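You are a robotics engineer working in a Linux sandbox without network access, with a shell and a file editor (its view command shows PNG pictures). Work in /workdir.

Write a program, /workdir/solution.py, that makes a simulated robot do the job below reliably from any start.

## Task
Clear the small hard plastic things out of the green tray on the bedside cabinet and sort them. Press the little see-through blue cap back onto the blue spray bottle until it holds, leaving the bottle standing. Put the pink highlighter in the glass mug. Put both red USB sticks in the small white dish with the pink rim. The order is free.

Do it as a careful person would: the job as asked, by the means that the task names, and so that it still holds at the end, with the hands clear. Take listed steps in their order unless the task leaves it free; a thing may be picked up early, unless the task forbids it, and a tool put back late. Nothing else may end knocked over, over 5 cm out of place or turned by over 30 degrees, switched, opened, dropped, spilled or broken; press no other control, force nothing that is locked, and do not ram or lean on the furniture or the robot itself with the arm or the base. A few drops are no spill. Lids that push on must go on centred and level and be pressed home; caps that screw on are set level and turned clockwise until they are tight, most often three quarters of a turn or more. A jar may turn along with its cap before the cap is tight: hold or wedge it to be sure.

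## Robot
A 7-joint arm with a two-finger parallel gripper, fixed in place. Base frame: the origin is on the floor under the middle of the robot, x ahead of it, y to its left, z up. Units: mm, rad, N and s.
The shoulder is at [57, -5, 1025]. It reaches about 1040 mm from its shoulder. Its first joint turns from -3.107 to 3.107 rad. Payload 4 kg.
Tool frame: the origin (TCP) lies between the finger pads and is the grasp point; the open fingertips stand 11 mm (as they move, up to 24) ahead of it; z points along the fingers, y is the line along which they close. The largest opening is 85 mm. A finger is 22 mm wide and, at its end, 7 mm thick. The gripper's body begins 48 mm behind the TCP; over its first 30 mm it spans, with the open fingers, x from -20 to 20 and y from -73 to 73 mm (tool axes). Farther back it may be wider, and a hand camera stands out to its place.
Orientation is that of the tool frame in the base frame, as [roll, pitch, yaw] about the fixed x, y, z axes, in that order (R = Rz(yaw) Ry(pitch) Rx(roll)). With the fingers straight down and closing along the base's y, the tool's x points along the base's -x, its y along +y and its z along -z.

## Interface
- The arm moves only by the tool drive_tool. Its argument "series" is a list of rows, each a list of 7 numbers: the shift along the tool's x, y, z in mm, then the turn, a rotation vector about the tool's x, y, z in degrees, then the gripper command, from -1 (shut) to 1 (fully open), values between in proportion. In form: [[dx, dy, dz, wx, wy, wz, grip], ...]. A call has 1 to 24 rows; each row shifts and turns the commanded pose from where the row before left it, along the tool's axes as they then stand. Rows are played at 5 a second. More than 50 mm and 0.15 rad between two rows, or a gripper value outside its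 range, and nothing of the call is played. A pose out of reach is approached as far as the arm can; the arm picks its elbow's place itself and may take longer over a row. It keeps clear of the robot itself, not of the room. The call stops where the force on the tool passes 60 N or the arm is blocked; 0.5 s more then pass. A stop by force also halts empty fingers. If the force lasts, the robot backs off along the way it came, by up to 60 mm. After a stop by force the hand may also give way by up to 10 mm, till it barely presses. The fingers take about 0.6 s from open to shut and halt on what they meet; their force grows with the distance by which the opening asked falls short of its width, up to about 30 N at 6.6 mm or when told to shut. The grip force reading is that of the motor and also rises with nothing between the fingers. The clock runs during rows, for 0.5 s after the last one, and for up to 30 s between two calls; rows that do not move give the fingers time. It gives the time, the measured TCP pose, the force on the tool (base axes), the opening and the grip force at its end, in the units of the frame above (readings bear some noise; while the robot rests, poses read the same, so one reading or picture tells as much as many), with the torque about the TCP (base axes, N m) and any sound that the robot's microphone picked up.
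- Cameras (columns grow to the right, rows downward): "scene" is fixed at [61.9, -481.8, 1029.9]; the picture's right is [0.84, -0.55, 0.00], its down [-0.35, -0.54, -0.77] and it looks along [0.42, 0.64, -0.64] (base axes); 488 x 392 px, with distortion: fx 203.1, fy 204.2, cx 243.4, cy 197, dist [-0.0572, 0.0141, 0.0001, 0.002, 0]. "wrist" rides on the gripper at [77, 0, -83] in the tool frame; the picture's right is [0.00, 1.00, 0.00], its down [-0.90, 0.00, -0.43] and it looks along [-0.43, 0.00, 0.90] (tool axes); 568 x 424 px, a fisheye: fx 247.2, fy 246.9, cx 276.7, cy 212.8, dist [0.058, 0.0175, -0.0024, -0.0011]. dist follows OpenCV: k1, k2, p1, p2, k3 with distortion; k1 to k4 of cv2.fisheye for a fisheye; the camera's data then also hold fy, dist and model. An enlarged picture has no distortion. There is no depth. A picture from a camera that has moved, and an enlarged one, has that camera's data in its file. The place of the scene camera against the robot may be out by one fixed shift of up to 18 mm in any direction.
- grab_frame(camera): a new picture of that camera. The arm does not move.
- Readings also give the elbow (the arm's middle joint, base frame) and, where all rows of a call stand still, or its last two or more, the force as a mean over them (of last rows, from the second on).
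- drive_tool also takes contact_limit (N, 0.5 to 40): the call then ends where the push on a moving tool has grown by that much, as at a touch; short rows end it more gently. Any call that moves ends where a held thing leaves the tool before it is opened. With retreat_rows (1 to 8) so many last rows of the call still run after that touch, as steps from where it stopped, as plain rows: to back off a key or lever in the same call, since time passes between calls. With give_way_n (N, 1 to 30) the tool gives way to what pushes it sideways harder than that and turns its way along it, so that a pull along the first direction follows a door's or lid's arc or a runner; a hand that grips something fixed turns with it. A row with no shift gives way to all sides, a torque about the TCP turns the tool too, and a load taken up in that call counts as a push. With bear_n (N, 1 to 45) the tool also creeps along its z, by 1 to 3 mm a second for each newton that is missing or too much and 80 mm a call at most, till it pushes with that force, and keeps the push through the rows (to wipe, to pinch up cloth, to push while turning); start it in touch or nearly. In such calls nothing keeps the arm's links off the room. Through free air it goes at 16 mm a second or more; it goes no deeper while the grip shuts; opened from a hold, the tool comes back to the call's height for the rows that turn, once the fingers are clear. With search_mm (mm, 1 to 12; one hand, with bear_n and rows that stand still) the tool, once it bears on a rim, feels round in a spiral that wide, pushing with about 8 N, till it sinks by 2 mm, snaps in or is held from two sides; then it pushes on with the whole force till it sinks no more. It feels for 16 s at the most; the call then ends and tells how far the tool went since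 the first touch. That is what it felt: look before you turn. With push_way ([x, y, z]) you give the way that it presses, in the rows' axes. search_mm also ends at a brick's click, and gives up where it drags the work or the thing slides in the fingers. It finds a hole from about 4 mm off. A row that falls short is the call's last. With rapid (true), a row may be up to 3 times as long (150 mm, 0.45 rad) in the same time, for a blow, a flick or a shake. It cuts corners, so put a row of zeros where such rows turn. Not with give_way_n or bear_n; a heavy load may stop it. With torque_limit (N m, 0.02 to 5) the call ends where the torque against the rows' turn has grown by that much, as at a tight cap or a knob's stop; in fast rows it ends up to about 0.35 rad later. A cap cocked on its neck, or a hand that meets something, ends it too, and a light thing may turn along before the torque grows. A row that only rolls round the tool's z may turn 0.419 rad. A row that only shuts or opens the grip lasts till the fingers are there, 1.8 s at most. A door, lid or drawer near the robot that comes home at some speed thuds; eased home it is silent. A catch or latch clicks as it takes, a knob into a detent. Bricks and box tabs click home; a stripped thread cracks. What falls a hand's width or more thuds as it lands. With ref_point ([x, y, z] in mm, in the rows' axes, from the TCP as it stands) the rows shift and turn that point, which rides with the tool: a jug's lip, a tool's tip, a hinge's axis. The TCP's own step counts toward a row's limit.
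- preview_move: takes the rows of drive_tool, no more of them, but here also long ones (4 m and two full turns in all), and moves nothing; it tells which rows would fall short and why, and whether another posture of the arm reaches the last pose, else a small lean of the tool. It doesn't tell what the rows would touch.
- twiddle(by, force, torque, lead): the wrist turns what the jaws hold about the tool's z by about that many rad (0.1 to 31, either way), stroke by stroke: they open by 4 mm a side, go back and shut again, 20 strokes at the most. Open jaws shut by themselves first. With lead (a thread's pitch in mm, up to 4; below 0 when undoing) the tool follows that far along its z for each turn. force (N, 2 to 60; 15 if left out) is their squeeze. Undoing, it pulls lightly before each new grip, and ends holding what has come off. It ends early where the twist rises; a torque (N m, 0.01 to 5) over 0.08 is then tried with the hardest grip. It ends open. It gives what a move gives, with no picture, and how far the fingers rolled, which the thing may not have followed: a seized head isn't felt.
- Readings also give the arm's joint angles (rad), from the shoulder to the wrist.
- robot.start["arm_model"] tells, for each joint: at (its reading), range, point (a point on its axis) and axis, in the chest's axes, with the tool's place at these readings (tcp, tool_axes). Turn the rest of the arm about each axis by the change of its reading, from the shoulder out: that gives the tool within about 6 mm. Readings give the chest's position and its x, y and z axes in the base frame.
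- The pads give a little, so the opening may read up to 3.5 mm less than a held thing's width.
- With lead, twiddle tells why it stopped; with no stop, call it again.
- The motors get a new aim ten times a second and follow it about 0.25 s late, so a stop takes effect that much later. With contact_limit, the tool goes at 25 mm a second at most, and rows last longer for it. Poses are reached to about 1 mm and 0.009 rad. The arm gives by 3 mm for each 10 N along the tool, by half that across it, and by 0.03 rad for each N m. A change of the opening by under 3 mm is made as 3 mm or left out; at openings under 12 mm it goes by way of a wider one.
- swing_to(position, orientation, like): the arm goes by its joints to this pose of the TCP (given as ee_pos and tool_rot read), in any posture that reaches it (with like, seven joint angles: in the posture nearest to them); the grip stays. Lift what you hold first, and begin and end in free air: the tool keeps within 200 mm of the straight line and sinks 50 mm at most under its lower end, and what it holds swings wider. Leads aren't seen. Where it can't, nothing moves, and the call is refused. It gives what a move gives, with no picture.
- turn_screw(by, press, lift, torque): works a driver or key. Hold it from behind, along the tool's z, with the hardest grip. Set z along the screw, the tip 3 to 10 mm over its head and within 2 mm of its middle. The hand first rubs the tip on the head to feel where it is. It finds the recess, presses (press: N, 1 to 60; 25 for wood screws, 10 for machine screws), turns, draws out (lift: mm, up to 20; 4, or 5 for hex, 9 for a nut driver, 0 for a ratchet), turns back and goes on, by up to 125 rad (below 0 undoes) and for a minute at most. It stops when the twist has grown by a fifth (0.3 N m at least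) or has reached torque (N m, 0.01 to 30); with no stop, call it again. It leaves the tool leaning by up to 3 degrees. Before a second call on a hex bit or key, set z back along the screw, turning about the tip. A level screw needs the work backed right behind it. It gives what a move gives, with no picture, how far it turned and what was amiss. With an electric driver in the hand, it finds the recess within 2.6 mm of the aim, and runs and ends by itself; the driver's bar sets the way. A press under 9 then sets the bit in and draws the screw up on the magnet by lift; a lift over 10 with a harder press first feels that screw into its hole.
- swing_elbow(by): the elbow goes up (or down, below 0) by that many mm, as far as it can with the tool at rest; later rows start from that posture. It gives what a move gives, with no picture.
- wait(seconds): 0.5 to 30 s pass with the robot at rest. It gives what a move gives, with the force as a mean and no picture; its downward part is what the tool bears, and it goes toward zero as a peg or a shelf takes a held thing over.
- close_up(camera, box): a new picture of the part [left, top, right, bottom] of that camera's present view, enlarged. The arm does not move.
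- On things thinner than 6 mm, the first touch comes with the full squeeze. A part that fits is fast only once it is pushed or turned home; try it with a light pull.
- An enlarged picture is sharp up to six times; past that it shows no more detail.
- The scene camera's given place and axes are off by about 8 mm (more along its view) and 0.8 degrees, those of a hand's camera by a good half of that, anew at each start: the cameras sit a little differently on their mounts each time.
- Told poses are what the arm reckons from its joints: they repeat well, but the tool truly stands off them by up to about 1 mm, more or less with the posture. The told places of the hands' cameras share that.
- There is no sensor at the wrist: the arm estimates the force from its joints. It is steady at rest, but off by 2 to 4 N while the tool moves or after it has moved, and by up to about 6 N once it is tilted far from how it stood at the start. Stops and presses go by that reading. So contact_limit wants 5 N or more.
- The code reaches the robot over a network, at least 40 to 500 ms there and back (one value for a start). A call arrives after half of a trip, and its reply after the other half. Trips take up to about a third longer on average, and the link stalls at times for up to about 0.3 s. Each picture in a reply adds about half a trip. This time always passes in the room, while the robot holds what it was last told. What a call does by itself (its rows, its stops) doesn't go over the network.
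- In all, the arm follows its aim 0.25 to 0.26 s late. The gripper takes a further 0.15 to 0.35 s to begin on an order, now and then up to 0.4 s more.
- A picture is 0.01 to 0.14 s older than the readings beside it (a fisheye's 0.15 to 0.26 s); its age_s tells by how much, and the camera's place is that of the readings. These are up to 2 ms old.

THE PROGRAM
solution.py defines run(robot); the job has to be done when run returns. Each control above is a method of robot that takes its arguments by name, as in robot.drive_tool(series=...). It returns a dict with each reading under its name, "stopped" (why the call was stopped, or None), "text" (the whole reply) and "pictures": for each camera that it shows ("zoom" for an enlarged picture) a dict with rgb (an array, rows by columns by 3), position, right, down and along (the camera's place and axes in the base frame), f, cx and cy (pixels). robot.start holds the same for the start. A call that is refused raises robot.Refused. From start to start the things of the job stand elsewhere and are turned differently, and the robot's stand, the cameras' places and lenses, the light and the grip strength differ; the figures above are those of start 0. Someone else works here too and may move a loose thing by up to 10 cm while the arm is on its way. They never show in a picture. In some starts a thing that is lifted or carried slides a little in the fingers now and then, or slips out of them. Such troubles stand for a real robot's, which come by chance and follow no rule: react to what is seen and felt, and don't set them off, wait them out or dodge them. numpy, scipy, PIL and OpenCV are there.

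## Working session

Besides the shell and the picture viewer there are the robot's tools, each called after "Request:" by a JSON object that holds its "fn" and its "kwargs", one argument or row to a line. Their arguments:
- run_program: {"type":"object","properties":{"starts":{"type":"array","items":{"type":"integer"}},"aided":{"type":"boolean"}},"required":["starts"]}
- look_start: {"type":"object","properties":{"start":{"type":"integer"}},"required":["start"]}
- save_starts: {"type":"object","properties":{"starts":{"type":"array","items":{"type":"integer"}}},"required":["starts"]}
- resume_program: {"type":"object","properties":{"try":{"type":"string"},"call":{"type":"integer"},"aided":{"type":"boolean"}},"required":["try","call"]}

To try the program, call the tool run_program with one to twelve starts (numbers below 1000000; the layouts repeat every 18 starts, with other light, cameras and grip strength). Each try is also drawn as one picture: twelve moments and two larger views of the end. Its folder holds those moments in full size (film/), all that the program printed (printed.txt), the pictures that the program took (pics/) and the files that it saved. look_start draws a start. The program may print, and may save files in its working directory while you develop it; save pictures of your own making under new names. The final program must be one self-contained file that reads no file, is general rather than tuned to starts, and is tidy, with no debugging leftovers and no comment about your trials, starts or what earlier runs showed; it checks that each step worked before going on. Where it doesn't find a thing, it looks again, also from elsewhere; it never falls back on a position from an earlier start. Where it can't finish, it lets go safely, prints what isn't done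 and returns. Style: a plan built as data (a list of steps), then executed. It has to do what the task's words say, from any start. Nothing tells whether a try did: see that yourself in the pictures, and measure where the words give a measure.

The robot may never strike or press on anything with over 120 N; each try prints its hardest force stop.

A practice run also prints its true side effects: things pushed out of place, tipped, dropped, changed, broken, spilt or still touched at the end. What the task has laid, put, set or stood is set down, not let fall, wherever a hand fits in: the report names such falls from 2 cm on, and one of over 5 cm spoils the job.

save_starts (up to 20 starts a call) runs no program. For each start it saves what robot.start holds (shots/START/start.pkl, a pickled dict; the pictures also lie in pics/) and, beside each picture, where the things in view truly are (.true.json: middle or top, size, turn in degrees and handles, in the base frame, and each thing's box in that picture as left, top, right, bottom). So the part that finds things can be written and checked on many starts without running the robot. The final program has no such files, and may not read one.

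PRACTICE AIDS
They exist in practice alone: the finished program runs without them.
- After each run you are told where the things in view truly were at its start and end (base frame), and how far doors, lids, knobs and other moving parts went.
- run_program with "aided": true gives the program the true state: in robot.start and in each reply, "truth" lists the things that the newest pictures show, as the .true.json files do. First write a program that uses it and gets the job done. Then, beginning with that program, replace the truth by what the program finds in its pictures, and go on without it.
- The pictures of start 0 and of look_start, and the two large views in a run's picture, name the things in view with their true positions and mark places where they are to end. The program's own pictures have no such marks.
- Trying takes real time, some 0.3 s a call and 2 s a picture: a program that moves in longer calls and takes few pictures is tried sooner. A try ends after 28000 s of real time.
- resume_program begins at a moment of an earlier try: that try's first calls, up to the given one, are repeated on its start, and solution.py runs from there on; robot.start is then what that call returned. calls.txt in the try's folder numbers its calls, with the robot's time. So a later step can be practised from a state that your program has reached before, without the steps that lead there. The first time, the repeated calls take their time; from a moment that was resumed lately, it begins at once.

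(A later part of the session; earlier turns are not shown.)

View /tmp/a.png

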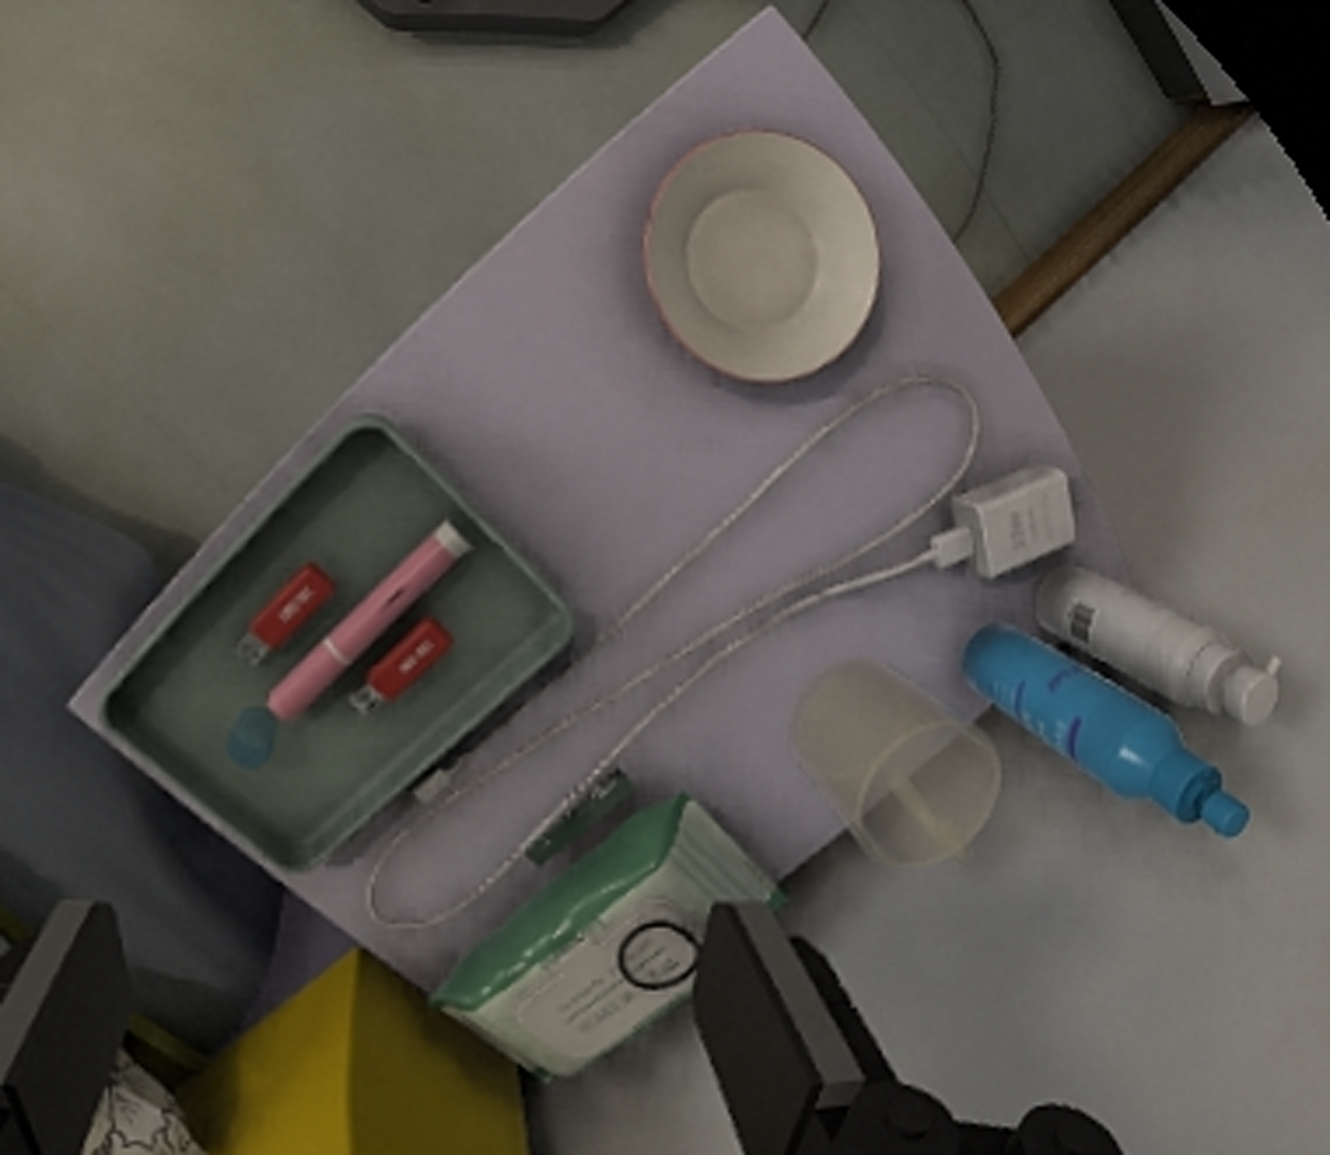

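View /tmp/m_wrist1.png

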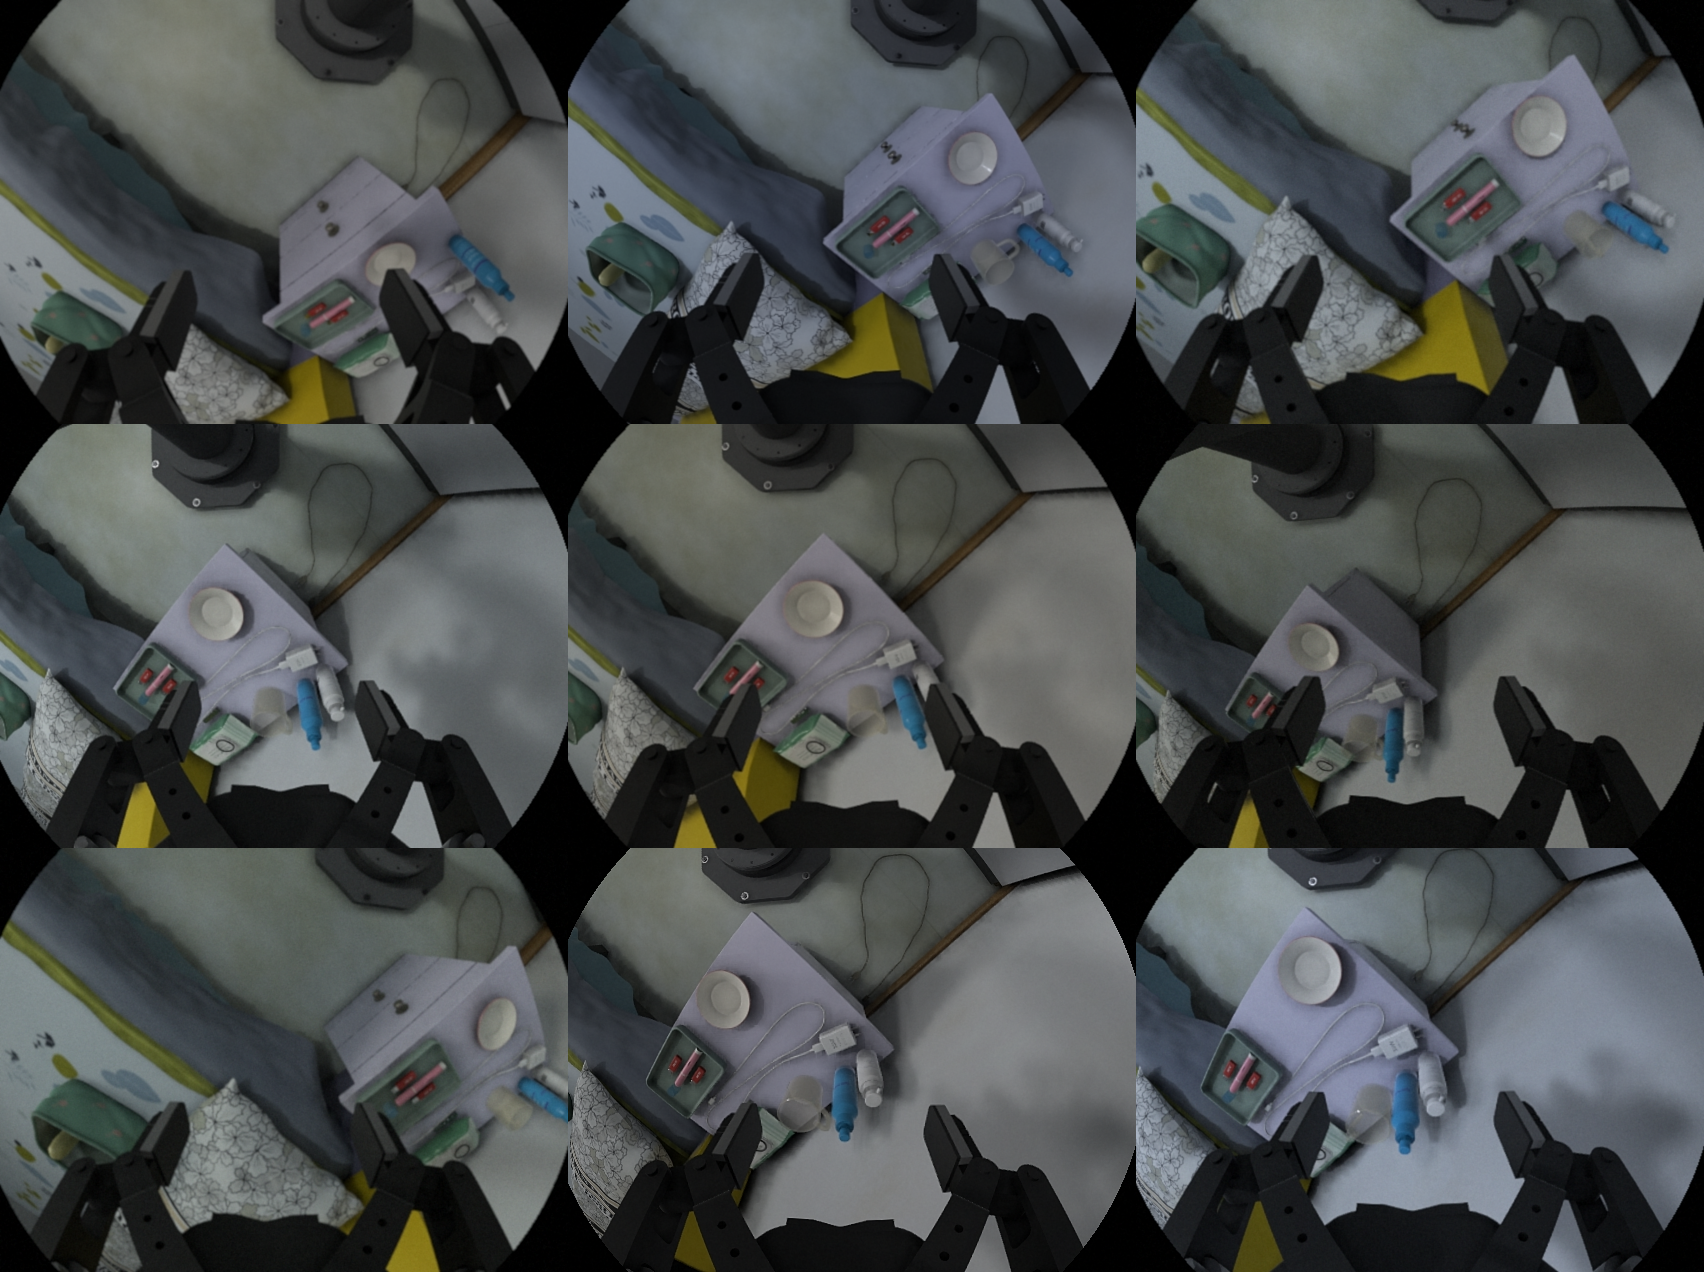

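```bash
cd /workdir; python3 -c "
import pickle,json,numpy as np
from scipy.spatial.transform import Rotation as Ro
np.set_printoptions(precision=3,suppress=True,linewidth=200)
for s in range(18):
    d=pickle.load(open(f'shots/{s}/start.pkl','rb'))
    R=Ro.from_euler('xyz',d['tool_rot']).as_matrix(); p=d['pictures']['wrist']
    print(s,R.T@(p['position']-d['ee_pos']),R.T@p['along'],R.T@p['right'],p['f'],p['cx'],p['cy'],p['dist'],p['rgb'].shape)
"
cat > solution.py <<'EOF'
import numpy as np, pickle, time
from scipy.spatial.transform import Rotation as Ro

def down(yaw, tilt=0.0):
    a=np.radians(yaw)
    x=np.array([np.cos(a),np.sin(a),0]); z=np.array([0,0,-1.0])
    R=np.column_stack([x,np.cross(z,x),z])
    return R@Ro.from_euler('y',tilt,degrees=True).as_matrix()

def run(robot):
    st={'r':robot.start}
    log=[]
    def pose():
        r=st['r']; return np.array(r['ee_pos']),Ro.from_euler('xyz',r['tool_rot']).as_matrix()
    def go(p,R,g=1.0):
        p=np.array(p,float)
        p0,R0=pose()
        w=Ro.from_matrix(R0.T@R).as_rotvec()
        n=int(max(1,np.ceil(np.linalg.norm(p-p0)/35),np.ceil(np.linalg.norm(w)/0.14)))
        rows=[]
        for i in range(n):
            Ri=R0@Ro.from_rotvec(w*i/n).as_matrix()
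            rows.append(list(Ri.T@(p-p0)/n)+list(np.degrees(w/n))+[g])
        for k in range(0,n,24):
            st['r']=robot.drive_tool(series=rows[k:k+24])
        p1,R1=pose()
        print('go',p,'err',(p1-p).round(2),np.degrees(Ro.from_matrix(R.T@R1).as_rotvec()).round(2),st['r']['stopped'],list(st['r'].get('pictures',{})),st['r']['clock'],st['r']['joint angles'])
    T={t['name']:t for t in robot.start['truth']}
    print(T.keys())
    tray=np.array(T['small tray']['centre']); bot=np.array(T['blue spray bottle']['centre'])
    go([tray[0]-60,tray[1]+40,700],down(225))
    print(st['r']['text'])
    r=robot.grab_frame(camera='wrist'); print(r.keys()); print(r['text']); log.append(r)
    r=robot.close_up(camera='wrist',box=[0,0,568,424]); print(r['text']); log.append(r)
    print({k:(v if k!='rgb' else v.shape) for k,v in r['pictures']['zoom'].items()})
    r=robot.close_up(camera='wrist',box=[184,112,384,312]); log.append(r)
    print({k:(v if k!='rgb' else v.shape) for k,v in r['pictures']['zoom'].items()})
    go([tray[0],tray[1],580],down(135))
    r=robot.close_up(camera='wrist',box=[134,100,434,324]); log.append(r)
    print({k:(v if k!='rgb' else v.shape) for k,v in r['pictures']['zoom'].items()})
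    go([tray[0],tray[1],720],down(180))
    go([bot[0]-20,bot[1]-20,720],down(225))
    r=robot.close_up(camera='wrist',box=[134,100,434,324]); log.append(r)
    go([bot[0]-80,bot[1]-80,660],down(225,-20))
    r=robot.close_up(camera='wrist',box=[134,100,434,324]); log.append(r)
    r=robot.close_up(camera='scene',box=[200,190,320,280]); log.append(r)
    pickle.dump(log,open('log.pkl','wb'))
EOF
```

```text
0 [ 76.9    -0.211 -83.4  ] [-0.43   0.001  0.903] [ 0.003  1.    -0.   ] 247.2 276.7 212.8 [ 0.058  0.018 -0.002 -0.001] (424, 568, 3)
1 [ 76.7     0.088 -83.6  ] [-0.431  0.002  0.902] [ 0.001  1.    -0.001] 247.2 276.7 212.8 [ 0.058  0.018 -0.002 -0.001] (424, 568, 3)
2 [ 77.      0.057 -83.5  ] [-0.431  0.002  0.903] [ 0.001  1.    -0.002] 247.2 276.7 212.8 [ 0.058  0.018 -0.002 -0.001] (424, 568, 3)
3 [ 76.9    -0.296 -83.3  ] [-0.43   0.     0.903] [0.002 1.    0.   ] 247.2 276.7 212.8 [ 0.058  0.018 -0.002 -0.001] (424, 568, 3)
4 [ 76.9     0.303 -83.6  ] [-0.43  -0.     0.903] [-0.001  1.    -0.001] 247.2 276.7 212.8 [ 0.058  0.018 -0.002 -0.001] (424, 568, 3)
5 [ 76.668  -0.144 -83.647] [-0.429  0.001  0.903] [-0.     1.    -0.001] 247.2 276.7 212.8 [ 0.058  0.018 -0.002 -0.001] (424, 568, 3)
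6 [ 80.001  -0.339 -81.8  ] [-0.429  0.001  0.904] [ 0.001  1.    -0.001] 247.2 276.7 212.8 [ 0.058  0.018 -0.002 -0.001] (424, 568, 3)
7 [ 76.9    0.22 -83.7 ] [-0.43   0.001  0.903] [0.002 1.    0.   ] 247.2 276.7 212.8 [ 0.058  0.018 -0.002 -0.001] (424, 568, 3)
8 [ 77.     -0.043 -83.3  ] [-0.43  -0.003  0.903] [-0.001  1.     0.003] 247.2 276.7 212.8 [ 0.058  0.018 -0.002 -0.001] (424, 568, 3)
9 [ 76.6     0.056 -83.4  ] [-0.43  -0.001  0.903] [-0.001  1.     0.001] 247.2 276.7 212.8 [ 0.058  0.018 -0.002 -0.001] (424, 568, 3)
10 [ 76.999   0.472 -83.1  ] [-0.43   0.     0.903] [-0.  1. -0.] 247.2 276.7 212.8 [ 0.058  0.018 -0.002 -0.001] (424, 568, 3)
11 [ 76.8    -0.295 -83.2  ] [-0.433  0.002  0.901] [ 0.002  1.    -0.001] 247.2 276.7 212.8 [ 0.058  0.018 -0.002 -0.001] (424, 568, 3)
12 [ 76.8    -0.297 -83.2  ] [-0.431  0.     0.902] [0.001 1.    0.   ] 247.2 276.7 212.8 [ 0.058  0.018 -0.002 -0.001] (424, 568, 3)
13 [ 76.819  -0.303 -83.276] [-0.43  -0.001  0.903] [-0.001  1.     0.   ] 247.2 276.7 212.8 [ 0.058  0.018 -0.002 -0.001] (424, 568, 3)
14 [ 77.1    -0.043 -83.5  ] [-0.432  0.001  0.902] [-0.001  1.    -0.001] 247.2 276.7 212.8 [ 0.058  0.018 -0.002 -0.001] (424, 568, 3)
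15 [ 76.5    -0.104 -83.7  ] [-0.431  0.001  0.902] [ 0.  1. -0.] 247.2 276.7 212.8 [ 0.058  0.018 -0.002 -0.001] (424, 568, 3)
16 [ 76.8    -0.027 -83.6  ] [-0.429 -0.     0.904] [-0.002  1.    -0.   ] 247.2 276.7 212.8 [ 0.058  0.018 -0.002 -0.001] (424, 568, 3)
17 [ 78.5     0.291 -83.   ] [-0.429  0.     0.903] [ 0.  1. -0.] 247.2 276.7 212.8 [ 0.058  0.018 -0.002 -0.001] (424, 568, 3)
```

Request:
{"fn": "run_program", "kwargs": {
  "starts": [7],
  "aided": true
}}

```text
start 7: the program ran to its end; ended at 14 s after 12 calls; force stops 0; side effects: none; picture: runs/003_start7/film.png
truly, at the start (base frame, mm): blue spray bottle middle [675.0, 245.0, 555.0], turned 55.0 degrees; highlighter middle [661.0, -95.0, 484.0], turned -45.0 degrees; glass mug middle [727.0, 176.0, 516.0], turned 45.0 degrees; usb stick middle [658.0, -134.0, 480.0], turned -45.0 degrees; trinket dish middle [489.0, 76.0, 484.0], turned 111.0 degrees; usb stick middle [684.0, -79.0, 480.0], turned -45.0 degrees; small tray middle [679.0, -113.0, 484.0], turned -45.0 degrees; spray cap middle [718.0, -152.0, 489.0], turned -45.0 degrees; bedside phone plug middle [751.0, -62.0, 475.0], turned 45.0 degrees; bedside charging cable middle [682.0, 55.0, 474.0]; hair tie middle [822.0, 53.0, 532.0]; blue spray button middle [675.0, 245.0, 650.0], slid to -0.0 (shut 0.0, open 5.0); clipper lever middle [772.0, 16.0, 480.0], turned to -0.0 degrees (shut 0.0, open 40.0); nail clipper middle [772.0, 16.0, 476.0], turned -42.0 degrees; wipes lid middle [843.0, 34.0, 528.0], turned to -0.0 degrees (shut 0.0, open 150.0); wet wipes pack middle [844.0, 35.0, 499.0], turned -43.0 degrees
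truly, at the end (base frame, mm): blue spray bottle middle [675.0, 245.0, 555.0], turned 55.0 degrees; highlighter middle [661.0, -95.0, 484.0], turned -45.0 degrees; glass mug middle [727.0, 176.0, 516.0], turned 45.0 degrees; usb stick middle [658.0, -134.0, 480.0], turned -45.0 degrees; trinket dish middle [489.0, 76.0, 484.0], turned 111.0 degrees; usb stick middle [684.0, -79.0, 480.0], turned -45.0 degrees; blue spray button middle [675.0, 245.0, 650.0], slid to -0.0 (shut 0.0, open 5.0); lotion pump middle [638.0, 285.0, 613.0], slid to -0.0 (shut 0.0, open 6.0); bedside wide usb plug middle [612.0, 197.0, 486.0], turned -155.0 degrees; lotion pump bottle middle [639.0, 285.0, 537.0], turned -115.0 degrees; bedside charger middle [593.0, 239.0, 485.0], turned -155.0 degrees; bedside charging cable middle [682.0, 55.0, 474.0]; hair tie crimp middle [808.0, 66.0, 532.0], turned -44.0 degrees; hair tie middle [822.0, 53.0, 532.0]; clipper lever middle [772.0, 16.0, 480.0], turned to -0.0 degrees (shut 0.0, open 40.0); nail clipper middle [772.0, 16.0, 476.0], turned -42.0 degrees
truly, parts that move: blue spray button slides from 0 (shut) to 5 (open) mm: -0 at the start, -0 to -0 on the way, -0 at the end; clipper lever turns from 0 (shut) to 40 (open) degrees: -0 at the start, -0 to -0 on the way, -0 at the end; wipes lid turns from 0 (shut) to 150 (open) degrees: -0 at the start, -0 to -0 on the way, -0 at the end; lotion pump slides from 0 (shut) to 6 (open) mm: -0 at the start, -0 to -0 on the way, -0 at the end; upper inner bedside drawer slides from 0 (shut) to 226 (open) mm: 0 at the start, 0 to 0 on the way, 0 at the end
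dict_keys(['blue spray bottle', 'highlighter', 'glass mug', 'usb stick', 'trinket dish', 'small tray', 'spray cap', 'bedside phone plug', 'bedside charging cable', 'hair tie', 'blue spray button', 'clipper lever', 'nail clipper', 'wipes lid', 'wet wipes pack'])
go [619. -73. 700.] err [ 0.1  0.4 -0.2] [-0.09  0.23 -0.01] None [] 1.8 [0.175, 1.079, 0.571, 1.421, -0.686, 0.85, -1.738]
clock: 1.8
ee_pos: [619.1, -72.6, 699.8]
tool_rot: [3.14, -0.004, -2.356]
wrist_force: [0.6, 0.1, 0.1]
torque: [0.02, 0.02, 0.03]
gripper_width: 85.1
gripper_force: 0.1
joint angles: [0.175, 1.079, 0.571, 1.421, -0.686, 0.85, -1.738]
elbow: [428.1, 57.9, 1221.0]
joints allow a turn about the tool's z of: [1.571, -5.934]
chest position: [0.2, 0.1, 1024.8]
chest axes: [[1.0, 0.0, 0.0], [0.0, 1.0, 0.0], [0.0, 0.0, 1.0]]
dict_keys(['stopped', 'text', 'taken', 'truth', 'pictures'])
taken
0.54 times; it has an f, cx and cy of its own
{'position': array([ 564.9, -126.3,  783.7]), 'right': array([-7.067e-01,  7.075e-01,  6.000e-04]), 'down': array([0.6399, 0.6389, 0.4268]), 'along': array([ 0.3015,  0.3021, -0.9044]), 'f': 132.4, 'cx': 283.8, 'cy': 283.8, 'age_s': 0.224, 'rgb': (568, 568, 3)}
{'position': array([ 565. , -126.3,  783.8]), 'right': array([-7.067e-01,  7.075e-01,  5.000e-04]), 'down': array([0.6399, 0.6388, 0.427 ]), 'along': array([ 0.3018,  0.3021, -0.9043]), 'f': 633.4, 'cx': 261.3, 'cy': 286.3, 'age_s': 0.232, 'rgb': (568, 568, 3)}
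go [ 679. -113.  580.] err [-2.5  1.8  4.6] [-0.09 -0.11 -3.6 ] None [] 6.6 [0.283, 1.672, 1.347, 1.073, -1.555, 1.325, -3.063]
{'position': array([618.8, -60. , 667.9]), 'right': array([0.6604, 0.7509, 0.0013]), 'down': array([ 0.6768, -0.5959,  0.4324]), 'along': array([ 0.3254, -0.2847, -0.9017]), 'f': 394.2, 'cx': 266.7, 'cy': 285.6, 'age_s': 0.224, 'rgb': (568, 568, 3)}
go [ 679. -113.  720.] err [-0.3 -0.9  0.6] [-0.09 -0.11 -0.02] None [] 8.9 [0.3, 1.468, 1.431, 1.133, -1.419, 1.489, -2.323]
go [655. 225. 720.] err [ 1.4  0.3 -0.6] [0.26 0.17 0.33] None [] 11.6 [0.826, 1.461, 1.405, 1.086, -1.389, 1.473, -2.122]
go [595. 165. 660.] err [0.1 0.4 0.8] [-0.32 -0.51 -0.01] None [] 13.5 [0.885, 1.484, 1.262, 1.794, -1.918, 1.312, -1.356]
```

```bash
cd /workdir; ls runs/003_start7 runs/003_start7/pics; cat runs/003_start7/calls.txt; python3 -c "
import pickle,cv2,numpy as np
L=pickle.load(open('runs/003_start7/log.pkl','rb'))
ims=[r['pictures']['zoom']['rgb'] for r in L[1:]]
print([i.shape for i in ims])
ims=[cv2.resize(i,(568,568)) for i in ims]
cv2.imwrite('/tmp/a.png',np.vstack([np.hstack(ims[:3]),np.hstack(ims[3:6])])[...,::-1])
"
```

```text
runs/003_start7:
calls.txt
film
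film.png
log.pkl
pics
printed.txt
solution.py

runs/003_start7/pics:
000_scene.json
000_scene.png
000_wrist.json
000_wrist.png
002_wrist.json
002_wrist.png
003_zoom.json
003_zoom.png
004_zoom.json
004_zoom.png
007_zoom.json
007_zoom.png
010_zoom.json
010_zoom.png
013_zoom.json
013_zoom.png
014_zoom.json
014_zoom.png
1 1.8 s drive_tool
2 2.1 s grab_frame
3 2.5 s close_up
4 2.9 s close_up
5 6.6 s drive_tool
6 6.8 s close_up
7 8.9 s drive_tool
8 11.6 s drive_tool
9 11.8 s close_up
10 13.5 s drive_tool
11 13.7 s close_up
12 14.1 s close_up
[(568, 568, 3), (568, 568, 3), (568, 568, 3), (568, 568, 3), (568, 568, 3), (392, 488, 3)]
```

View /tmp/a.png

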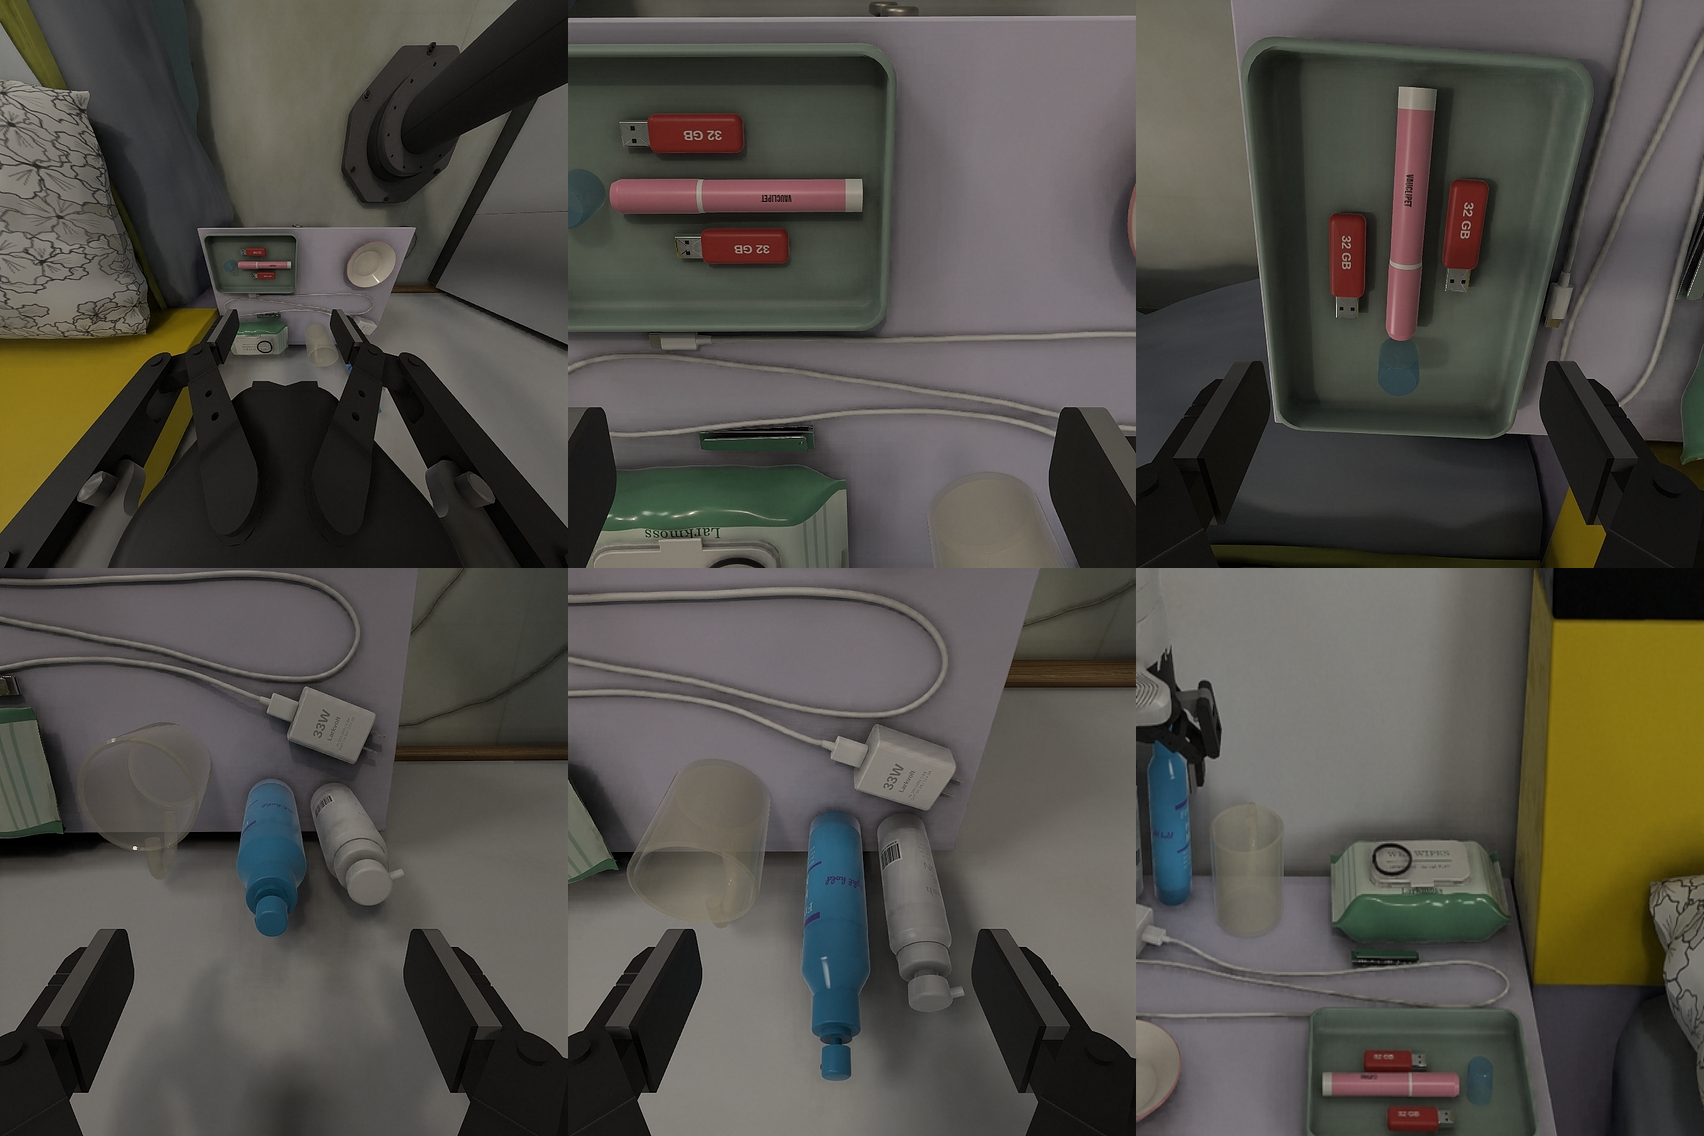

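```bash
cd /workdir; mkdir -p dev; cat > dev/base.py <<'EOF'
import numpy as np, pickle, time, cv2
from scipy.spatial.transform import Rotation as Ro
np.set_printoptions(precision=2,suppress=True,linewidth=200)
def down(yaw, tilt=0.0):
    a=np.radians(yaw)
    x=np.array([np.cos(a),np.sin(a),0]); z=np.array([0,0,-1.0])
    R=np.column_stack([x,np.cross(z,x),z])
    return R@Ro.from_euler('y',tilt,degrees=True).as_matrix()
CAM=np.array([76.9,0,-83.4]); ALONG=np.array([-0.43,0,0.903])
class Arm:
    def __init__(s,robot):
        s.robot=robot; s.r=robot.start; s.g=1.0; s.log=[]
    def pose(s):
        return np.array(s.r['ee_pos']),Ro.from_euler('xyz',s.r['tool_rot']).as_matrix()
    def go(s,p,R,g=None,step=35,hold=1,**kw):
        if g is not None: s.g=g
        p=np.array(p,float); p0,R0=s.pose()
        w=Ro.from_matrix(R0.T@R).as_rotvec()
        n=int(max(1,np.ceil(np.linalg.norm(p-p0)/step),np.ceil(np.linalg.norm(w)/0.12)))
        rows=[]
        for i in range(n):
            Ri=R0@Ro.from_rotvec(w*i/n).as_matrix()
            rows.append(list(Ri.T@(p-p0)/n)+list(np.degrees(w/n))+[s.g])
        rows+=[[0]*6+[s.g]]*hold
        for k in range(0,len(rows),24):
            s.r=s.robot.drive_tool(series=rows[k:k+24],**kw)
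        p1,R1=s.pose()
        print('go',p,'err',(p1-p),np.degrees(Ro.from_matrix(R.T@R1).as_rotvec()),s.r['stopped'],s.r['clock'],np.array(s.r['joint angles']),s.r['wrist_force'],s.r['gripper_width'])
    def unwind(s):
        d=-1.6-s.r['joint angles'][6]
        n=int(np.ceil(abs(d)/0.35))
        s.r=s.robot.drive_tool(series=[[0,0,0,0,0,np.degrees(d/n),1]]*n+[[0]*6+[1]])
        print('unwind',s.r['joint angles'],s.r['tool_rot'])
    def view(s,target,R,dist):
        s.go(np.array(target)-R@(ALONG*dist+CAM),R)
    def snap(s,half,c=(277,213),tag=''):
        r=s.robot.close_up(camera='wrist',box=[c[0]-half,c[1]-half,c[0]+half,c[1]+half])
        s.log.append(dict(tag=tag,pic=r['pictures']['zoom'],r={k:v for k,v in s.r.items() if k not in('pictures',)},truth=r.get('truth')))
        return r
    def save(s): pickle.dump(s.log,open('log.pkl','wb'))
EOF
cat dev/base.py > solution.py; cat >> solution.py <<'EOF'
def run(robot):
    a=Arm(robot)
    T={t['name']:t for t in robot.start['truth']}
    tray=np.array(T['small tray']['centre']); bot=np.array(T['blue spray bottle']['centre']); cap=np.array(T['spray cap']['centre'])
    a.unwind()
    a.go([tray[0],tray[1],700],down(270))
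    for yaw,tilt,d in [(225,0,220),(270,0,220),(315,0,220),(360,0,220),(270,25,220),(270,-25,220),(225,20,220),(225,-20,220)]:
        a.view(tray,down(yaw,tilt),d); a.snap(120,tag='cal')
    a.view(cap,down(225,-35),190); a.snap(35,tag='cap')
    a.view(cap,down(225,25),190); a.snap(35,tag='cap')
    a.go([tray[0],tray[1],740],down(225))
    top=np.array([bot[0],bot[1],640])
    a.view(top,down(225,0),220)
    a.view(top,down(225,-64),200); a.snap(40,tag='bot'); a.snap(120,tag='bot')
    a.view(top,down(225,-30),200); a.snap(40,tag='bot')
    a.view(top,down(225,0),200); a.snap(40,tag='bot')
    a.go(a.pose()[0],a.pose()[1]);a.go(a.pose()[0],a.pose()[1]);a.go(a.pose()[0],a.pose()[1])
    a.save()
EOF
```

```text
(no output)
```

Request:
{"fn": "run_program", "kwargs": {
  "starts": [7],
  "aided": true
}}

```text
start 7: the program ran to its end; ended at 54 s after 34 calls; force stops 0; side effects: none; picture: runs/004_start7/film.png
truly, at the start (base frame, mm): blue spray bottle middle [675.0, 245.0, 555.0], turned 55.0 degrees; highlighter middle [661.0, -95.0, 484.0], turned -45.0 degrees; glass mug middle [727.0, 176.0, 516.0], turned 45.0 degrees; usb stick middle [658.0, -134.0, 480.0], turned -45.0 degrees; trinket dish middle [489.0, 76.0, 484.0], turned 111.0 degrees; usb stick middle [684.0, -79.0, 480.0], turned -45.0 degrees; small tray middle [679.0, -113.0, 484.0], turned -45.0 degrees; spray cap middle [718.0, -152.0, 489.0], turned -45.0 degrees; bedside phone plug middle [751.0, -62.0, 475.0], turned 45.0 degrees; bedside charging cable middle [682.0, 55.0, 474.0]; hair tie middle [822.0, 53.0, 532.0]; blue spray button middle [675.0, 245.0, 650.0], slid to -0.0 (shut 0.0, open 5.0); clipper lever middle [772.0, 16.0, 480.0], turned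 to -0.0 degrees (shut 0.0, open 40.0); nail clipper middle [772.0, 16.0, 476.0], turned -42.0 degrees; wipes lid middle [843.0, 34.0, 528.0], turned to -0.0 degrees (shut 0.0, open 150.0); wet wipes pack middle [844.0, 35.0, 499.0], turned -43.0 degrees
truly, at the end (base frame, mm): blue spray bottle middle [675.0, 245.0, 555.0], turned 55.0 degrees; highlighter middle [661.0, -95.0, 484.0], turned -45.0 degrees; glass mug middle [727.0, 176.0, 516.0], turned 45.0 degrees; usb stick middle [658.0, -134.0, 480.0], turned -45.0 degrees; trinket dish middle [489.0, 76.0, 484.0], turned 111.0 degrees; usb stick middle [684.0, -79.0, 480.0], turned -45.0 degrees; blue spray button middle [675.0, 245.0, 650.0], slid to -0.0 (shut 0.0, open 5.0); lotion pump middle [638.0, 285.0, 613.0], slid to -0.0 (shut 0.0, open 6.0); lotion pump bottle middle [639.0, 285.0, 537.0], turned -115.0 degrees; bedside wide usb plug middle [612.0, 197.0, 486.0], turned -155.0 degrees; bedside charger middle [593.0, 239.0, 485.0], turned -155.0 degrees; hair tie middle [822.0, 53.0, 532.0]; bedside charging cable middle [682.0, 55.0, 474.0]; wipes lid middle [843.0, 34.0, 528.0], turned to -0.0 degrees (shut 0.0, open 150.0); clipper lever middle [772.0, 16.0, 480.0], turned to -0.0 degrees (shut 0.0, open 40.0); nail clipper middle [772.0, 16.0, 476.0], turned -42.0 degrees
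truly, parts that move: blue spray button slides from 0 (shut) to 5 (open) mm: -0 at the start, -0 to -0 on the way, -0 at the end; clipper lever turns from 0 (shut) to 40 (open) degrees: -0 at the start, -0 to -0 on the way, -0 at the end; wipes lid turns from 0 (shut) to 150 (open) degrees: -0 at the start, -0 to -0 on the way, -0 at the end; upper inner bedside drawer slides from 0 (shut) to 226 (open) mm: 0 at the start, 0 to 0 on the way, 0 at the end; lotion pump slides from 0 (shut) to 6 (open) mm: -0 at the start, -0 to -0 on the way, -0 at the end
28  1.13 -1.49  1.29 -1.5 ] [0.6, 0.0, -0.7] 85.1
go [ 679.   -130.7   599.26] err [-0.5   0.2  -0.16] [0.02 0.   0.13] None 12.3 [ 0.23  1.61  1.28  1.05 -1.46  1.29 -0.76] [0.4, 0.4, -1.1] 85.1
go [ 691.52 -125.52  599.26] err [ 0.68  0.62 -0.16] [-0.09  0.17 -0.02] None 15.0 [ 0.22  1.61  1.27  0.99 -1.44  1.29 -0.03] [-0.9, 0.9, -0.6] 85.1
go [ 696.7  -113.    599.26] err [-0.4  -0.5  -0.56] [-0.26  0.17  0.17] None 17.7 [ 0.23  1.61  1.24  0.98 -1.41  1.28  0.73] [0.0, 0.5, 0.1] 85.1
go [679.   -80.33 595.94] err [ 0.3  -0.07  0.16] [-0.28 -0.13 -0.09] None 21.7 [ 0.56  1.75  1.46  1.07 -1.27  1.18 -1.15] [0.5, 1.9, 0.1] 85.1
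go [ 679.   -177.75  580.98] err [ 0.   -0.15  0.22] [-0.02  0.02 -0.25] None 24.8 [-0.24  1.68  1.1   0.55 -1.53  1.54 -0.75] [0.4, 0.0, -0.3] 85.1
go [695.11 -96.89 598.36] err [-0.51  0.89  0.04] [-0.03 -0.12 -0.17] None 28.1 [ 0.16  1.73  1.48  0.41 -1.26  1.57 -2.13] [0.8, 1.3, -1.5] 85.1
go [ 639.36 -152.64  586.26] err [ 0.64 -0.36  0.44] [0.32 0.06 0.31] None 30.7 [ 0.13  1.58  1.14  1.4  -1.83  1.32 -0.99] [1.8, 0.4, -0.4] 85.1
go [ 679.46 -190.54  558.47] err [-0.66  0.44 -0.47] [-0.38 -0.01 -0.24] None 32.6 [-0.13  1.68  1.04  1.15 -1.98  1.4  -0.89] [0.2, 0.7, -0.3] 85.1
go [ 741.27 -128.73  570.94] err [-13.77 -13.47  -3.14] [  0.   -13.08   0.27] None 35.9 [-0.1   1.76  1.51  0.04 -1.35  1.5  -2.24] [0.3, 1.6, -0.6] 85.1
go [ 679. -113.  740.] err [0.4 0.2 0.5] [ 0.21 -0.   -0.24] None 38.9 [ 0.31  1.48  1.52  1.13 -1.47  1.56 -1.53] [0.5, 0.4, -0.7] 85.1
go [662.48 232.48 755.26] err [0.42 0.22 1.14] [-0.21  0.11 -0.07] None 41.8 [ 0.81  1.46  1.53  1.02 -1.46  1.6  -2.15] [-0.2, -0.2, -1.1] 85.1
go [610.4  180.4  674.43] err [-0.   -0.8  -0.53] [ 0.1  -0.17 -0.08] None 44.7 [ 0.65  1.67  0.89  2.   -2.77  1.85 -0.72] [0.3, 0.5, 1.9] 85.1
go [635.06 205.06 719.63] err [0.44 0.44 0.57] [ 0.14 -0.02 -0.11] None 47.3 [ 0.86  1.32  1.18  1.78 -1.95  1.23 -1.31] [1.3, 0.1, -0.2] 85.1
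go [668.57 238.57 737.2 ] err [-0.07 -0.67 -0.6 ] [-0.21 -0.12  0.28] None 49.6 [ 0.78  1.4   1.3   0.99 -1.28  1.45 -2.19] [-0.4, 0.3, -1.5] 85.1
go [668.5 237.9 736.6] err [0.  0.3 0.1] [-0.   -0.06 -0.06] None 51.1 [ 0.78  1.4   1.3   0.99 -1.28  1.45 -2.19] [-0.3, 0.2, -1.4] 85.1
go [668.5 238.2 736.7] err [-0.1 -0.1 -0.1] [0. 0. 0.] None 52.2 [ 0.78  1.4   1.3   0.99 -1.28  1.45 -2.19] [-0.4, 0.3, -1.4] 85.1
go [668.4 238.1 736.6] err [0.1 0.  0. ] [0. 0. 0.] None 53.4 [ 0.78  1.4   1.3   0.99 -1.28  1.45 -2.19] [-0.3, 0.3, -1.4] 85.1
```

```bash
cd /workdir; python3 -c "
import pickle,cv2,numpy as np
L=pickle.load(open('runs/004_start7/log.pkl','rb'))
ims=[r['pic']['rgb'] for r in L[8:]]
for r in L[8:]: print({k:v for k,v in r['pic'].items() if k!='rgb'})
cv2.imwrite('/tmp/a.png',np.vstack([np.hstack(ims[:3]),np.hstack(ims[3:6])])[...,::-1])
"
```

```text
{'position': array([ 601.3, -268.5,  582.5]), 'right': array([-0.7125,  0.7016,  0.0013]), 'down': array([0.3465, 0.3504, 0.8701]), 'along': array([ 0.6101,  0.6205, -0.4927]), 'f': 1982.0, 'cx': 281.4, 'cy': 281.9, 'age_s': 0.204}
{'position': array([ 686.4, -182.8,  665.3]), 'right': array([-0.7049,  0.7093, -0.0027]), 'down': array([0.689 , 0.6856, 0.2351]), 'along': array([ 0.1687,  0.1638, -0.9719]), 'f': 1982.0, 'cx': 281.4, 'cy': 281.9, 'age_s': 0.217}
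{'position': array([534.1, 103.3, 641.3]), 'right': array([-0.7088,  0.7054, -0.0027]), 'down': array([0.0033, 0.0071, 1.    ]), 'along': array([ 0.7054,  0.7088, -0.0072]), 'f': 1726.5, 'cx': 281.7, 'cy': 282.5, 'age_s': 0.227}
{'position': array([534.1, 103.4, 641.4]), 'right': array([-0.7093,  0.705 , -0.0024]), 'down': array([0.0037, 0.0071, 1.    ]), 'along': array([ 0.7049,  0.7092, -0.0076]), 'f': 508.9, 'cx': 283.0, 'cy': 283.3, 'age_s': 0.225}
{'position': array([559. , 129.7, 754. ]), 'right': array([-0.7077,  0.7065, -0.0031]), 'down': array([0.3982, 0.4025, 0.8242]), 'along': array([ 0.5835,  0.5821, -0.5662]), 'f': 1726.5, 'cx': 281.7, 'cy': 282.5, 'age_s': 0.222}
{'position': array([614.1, 183.8, 820. ]), 'right': array([-0.7051,  0.7091,  0.0032]), 'down': array([0.6404, 0.6347, 0.4325]), 'along': array([ 0.3046,  0.307 , -0.9016]), 'f': 1726.5, 'cx': 281.7, 'cy': 282.5, 'age_s': 0.232}
```

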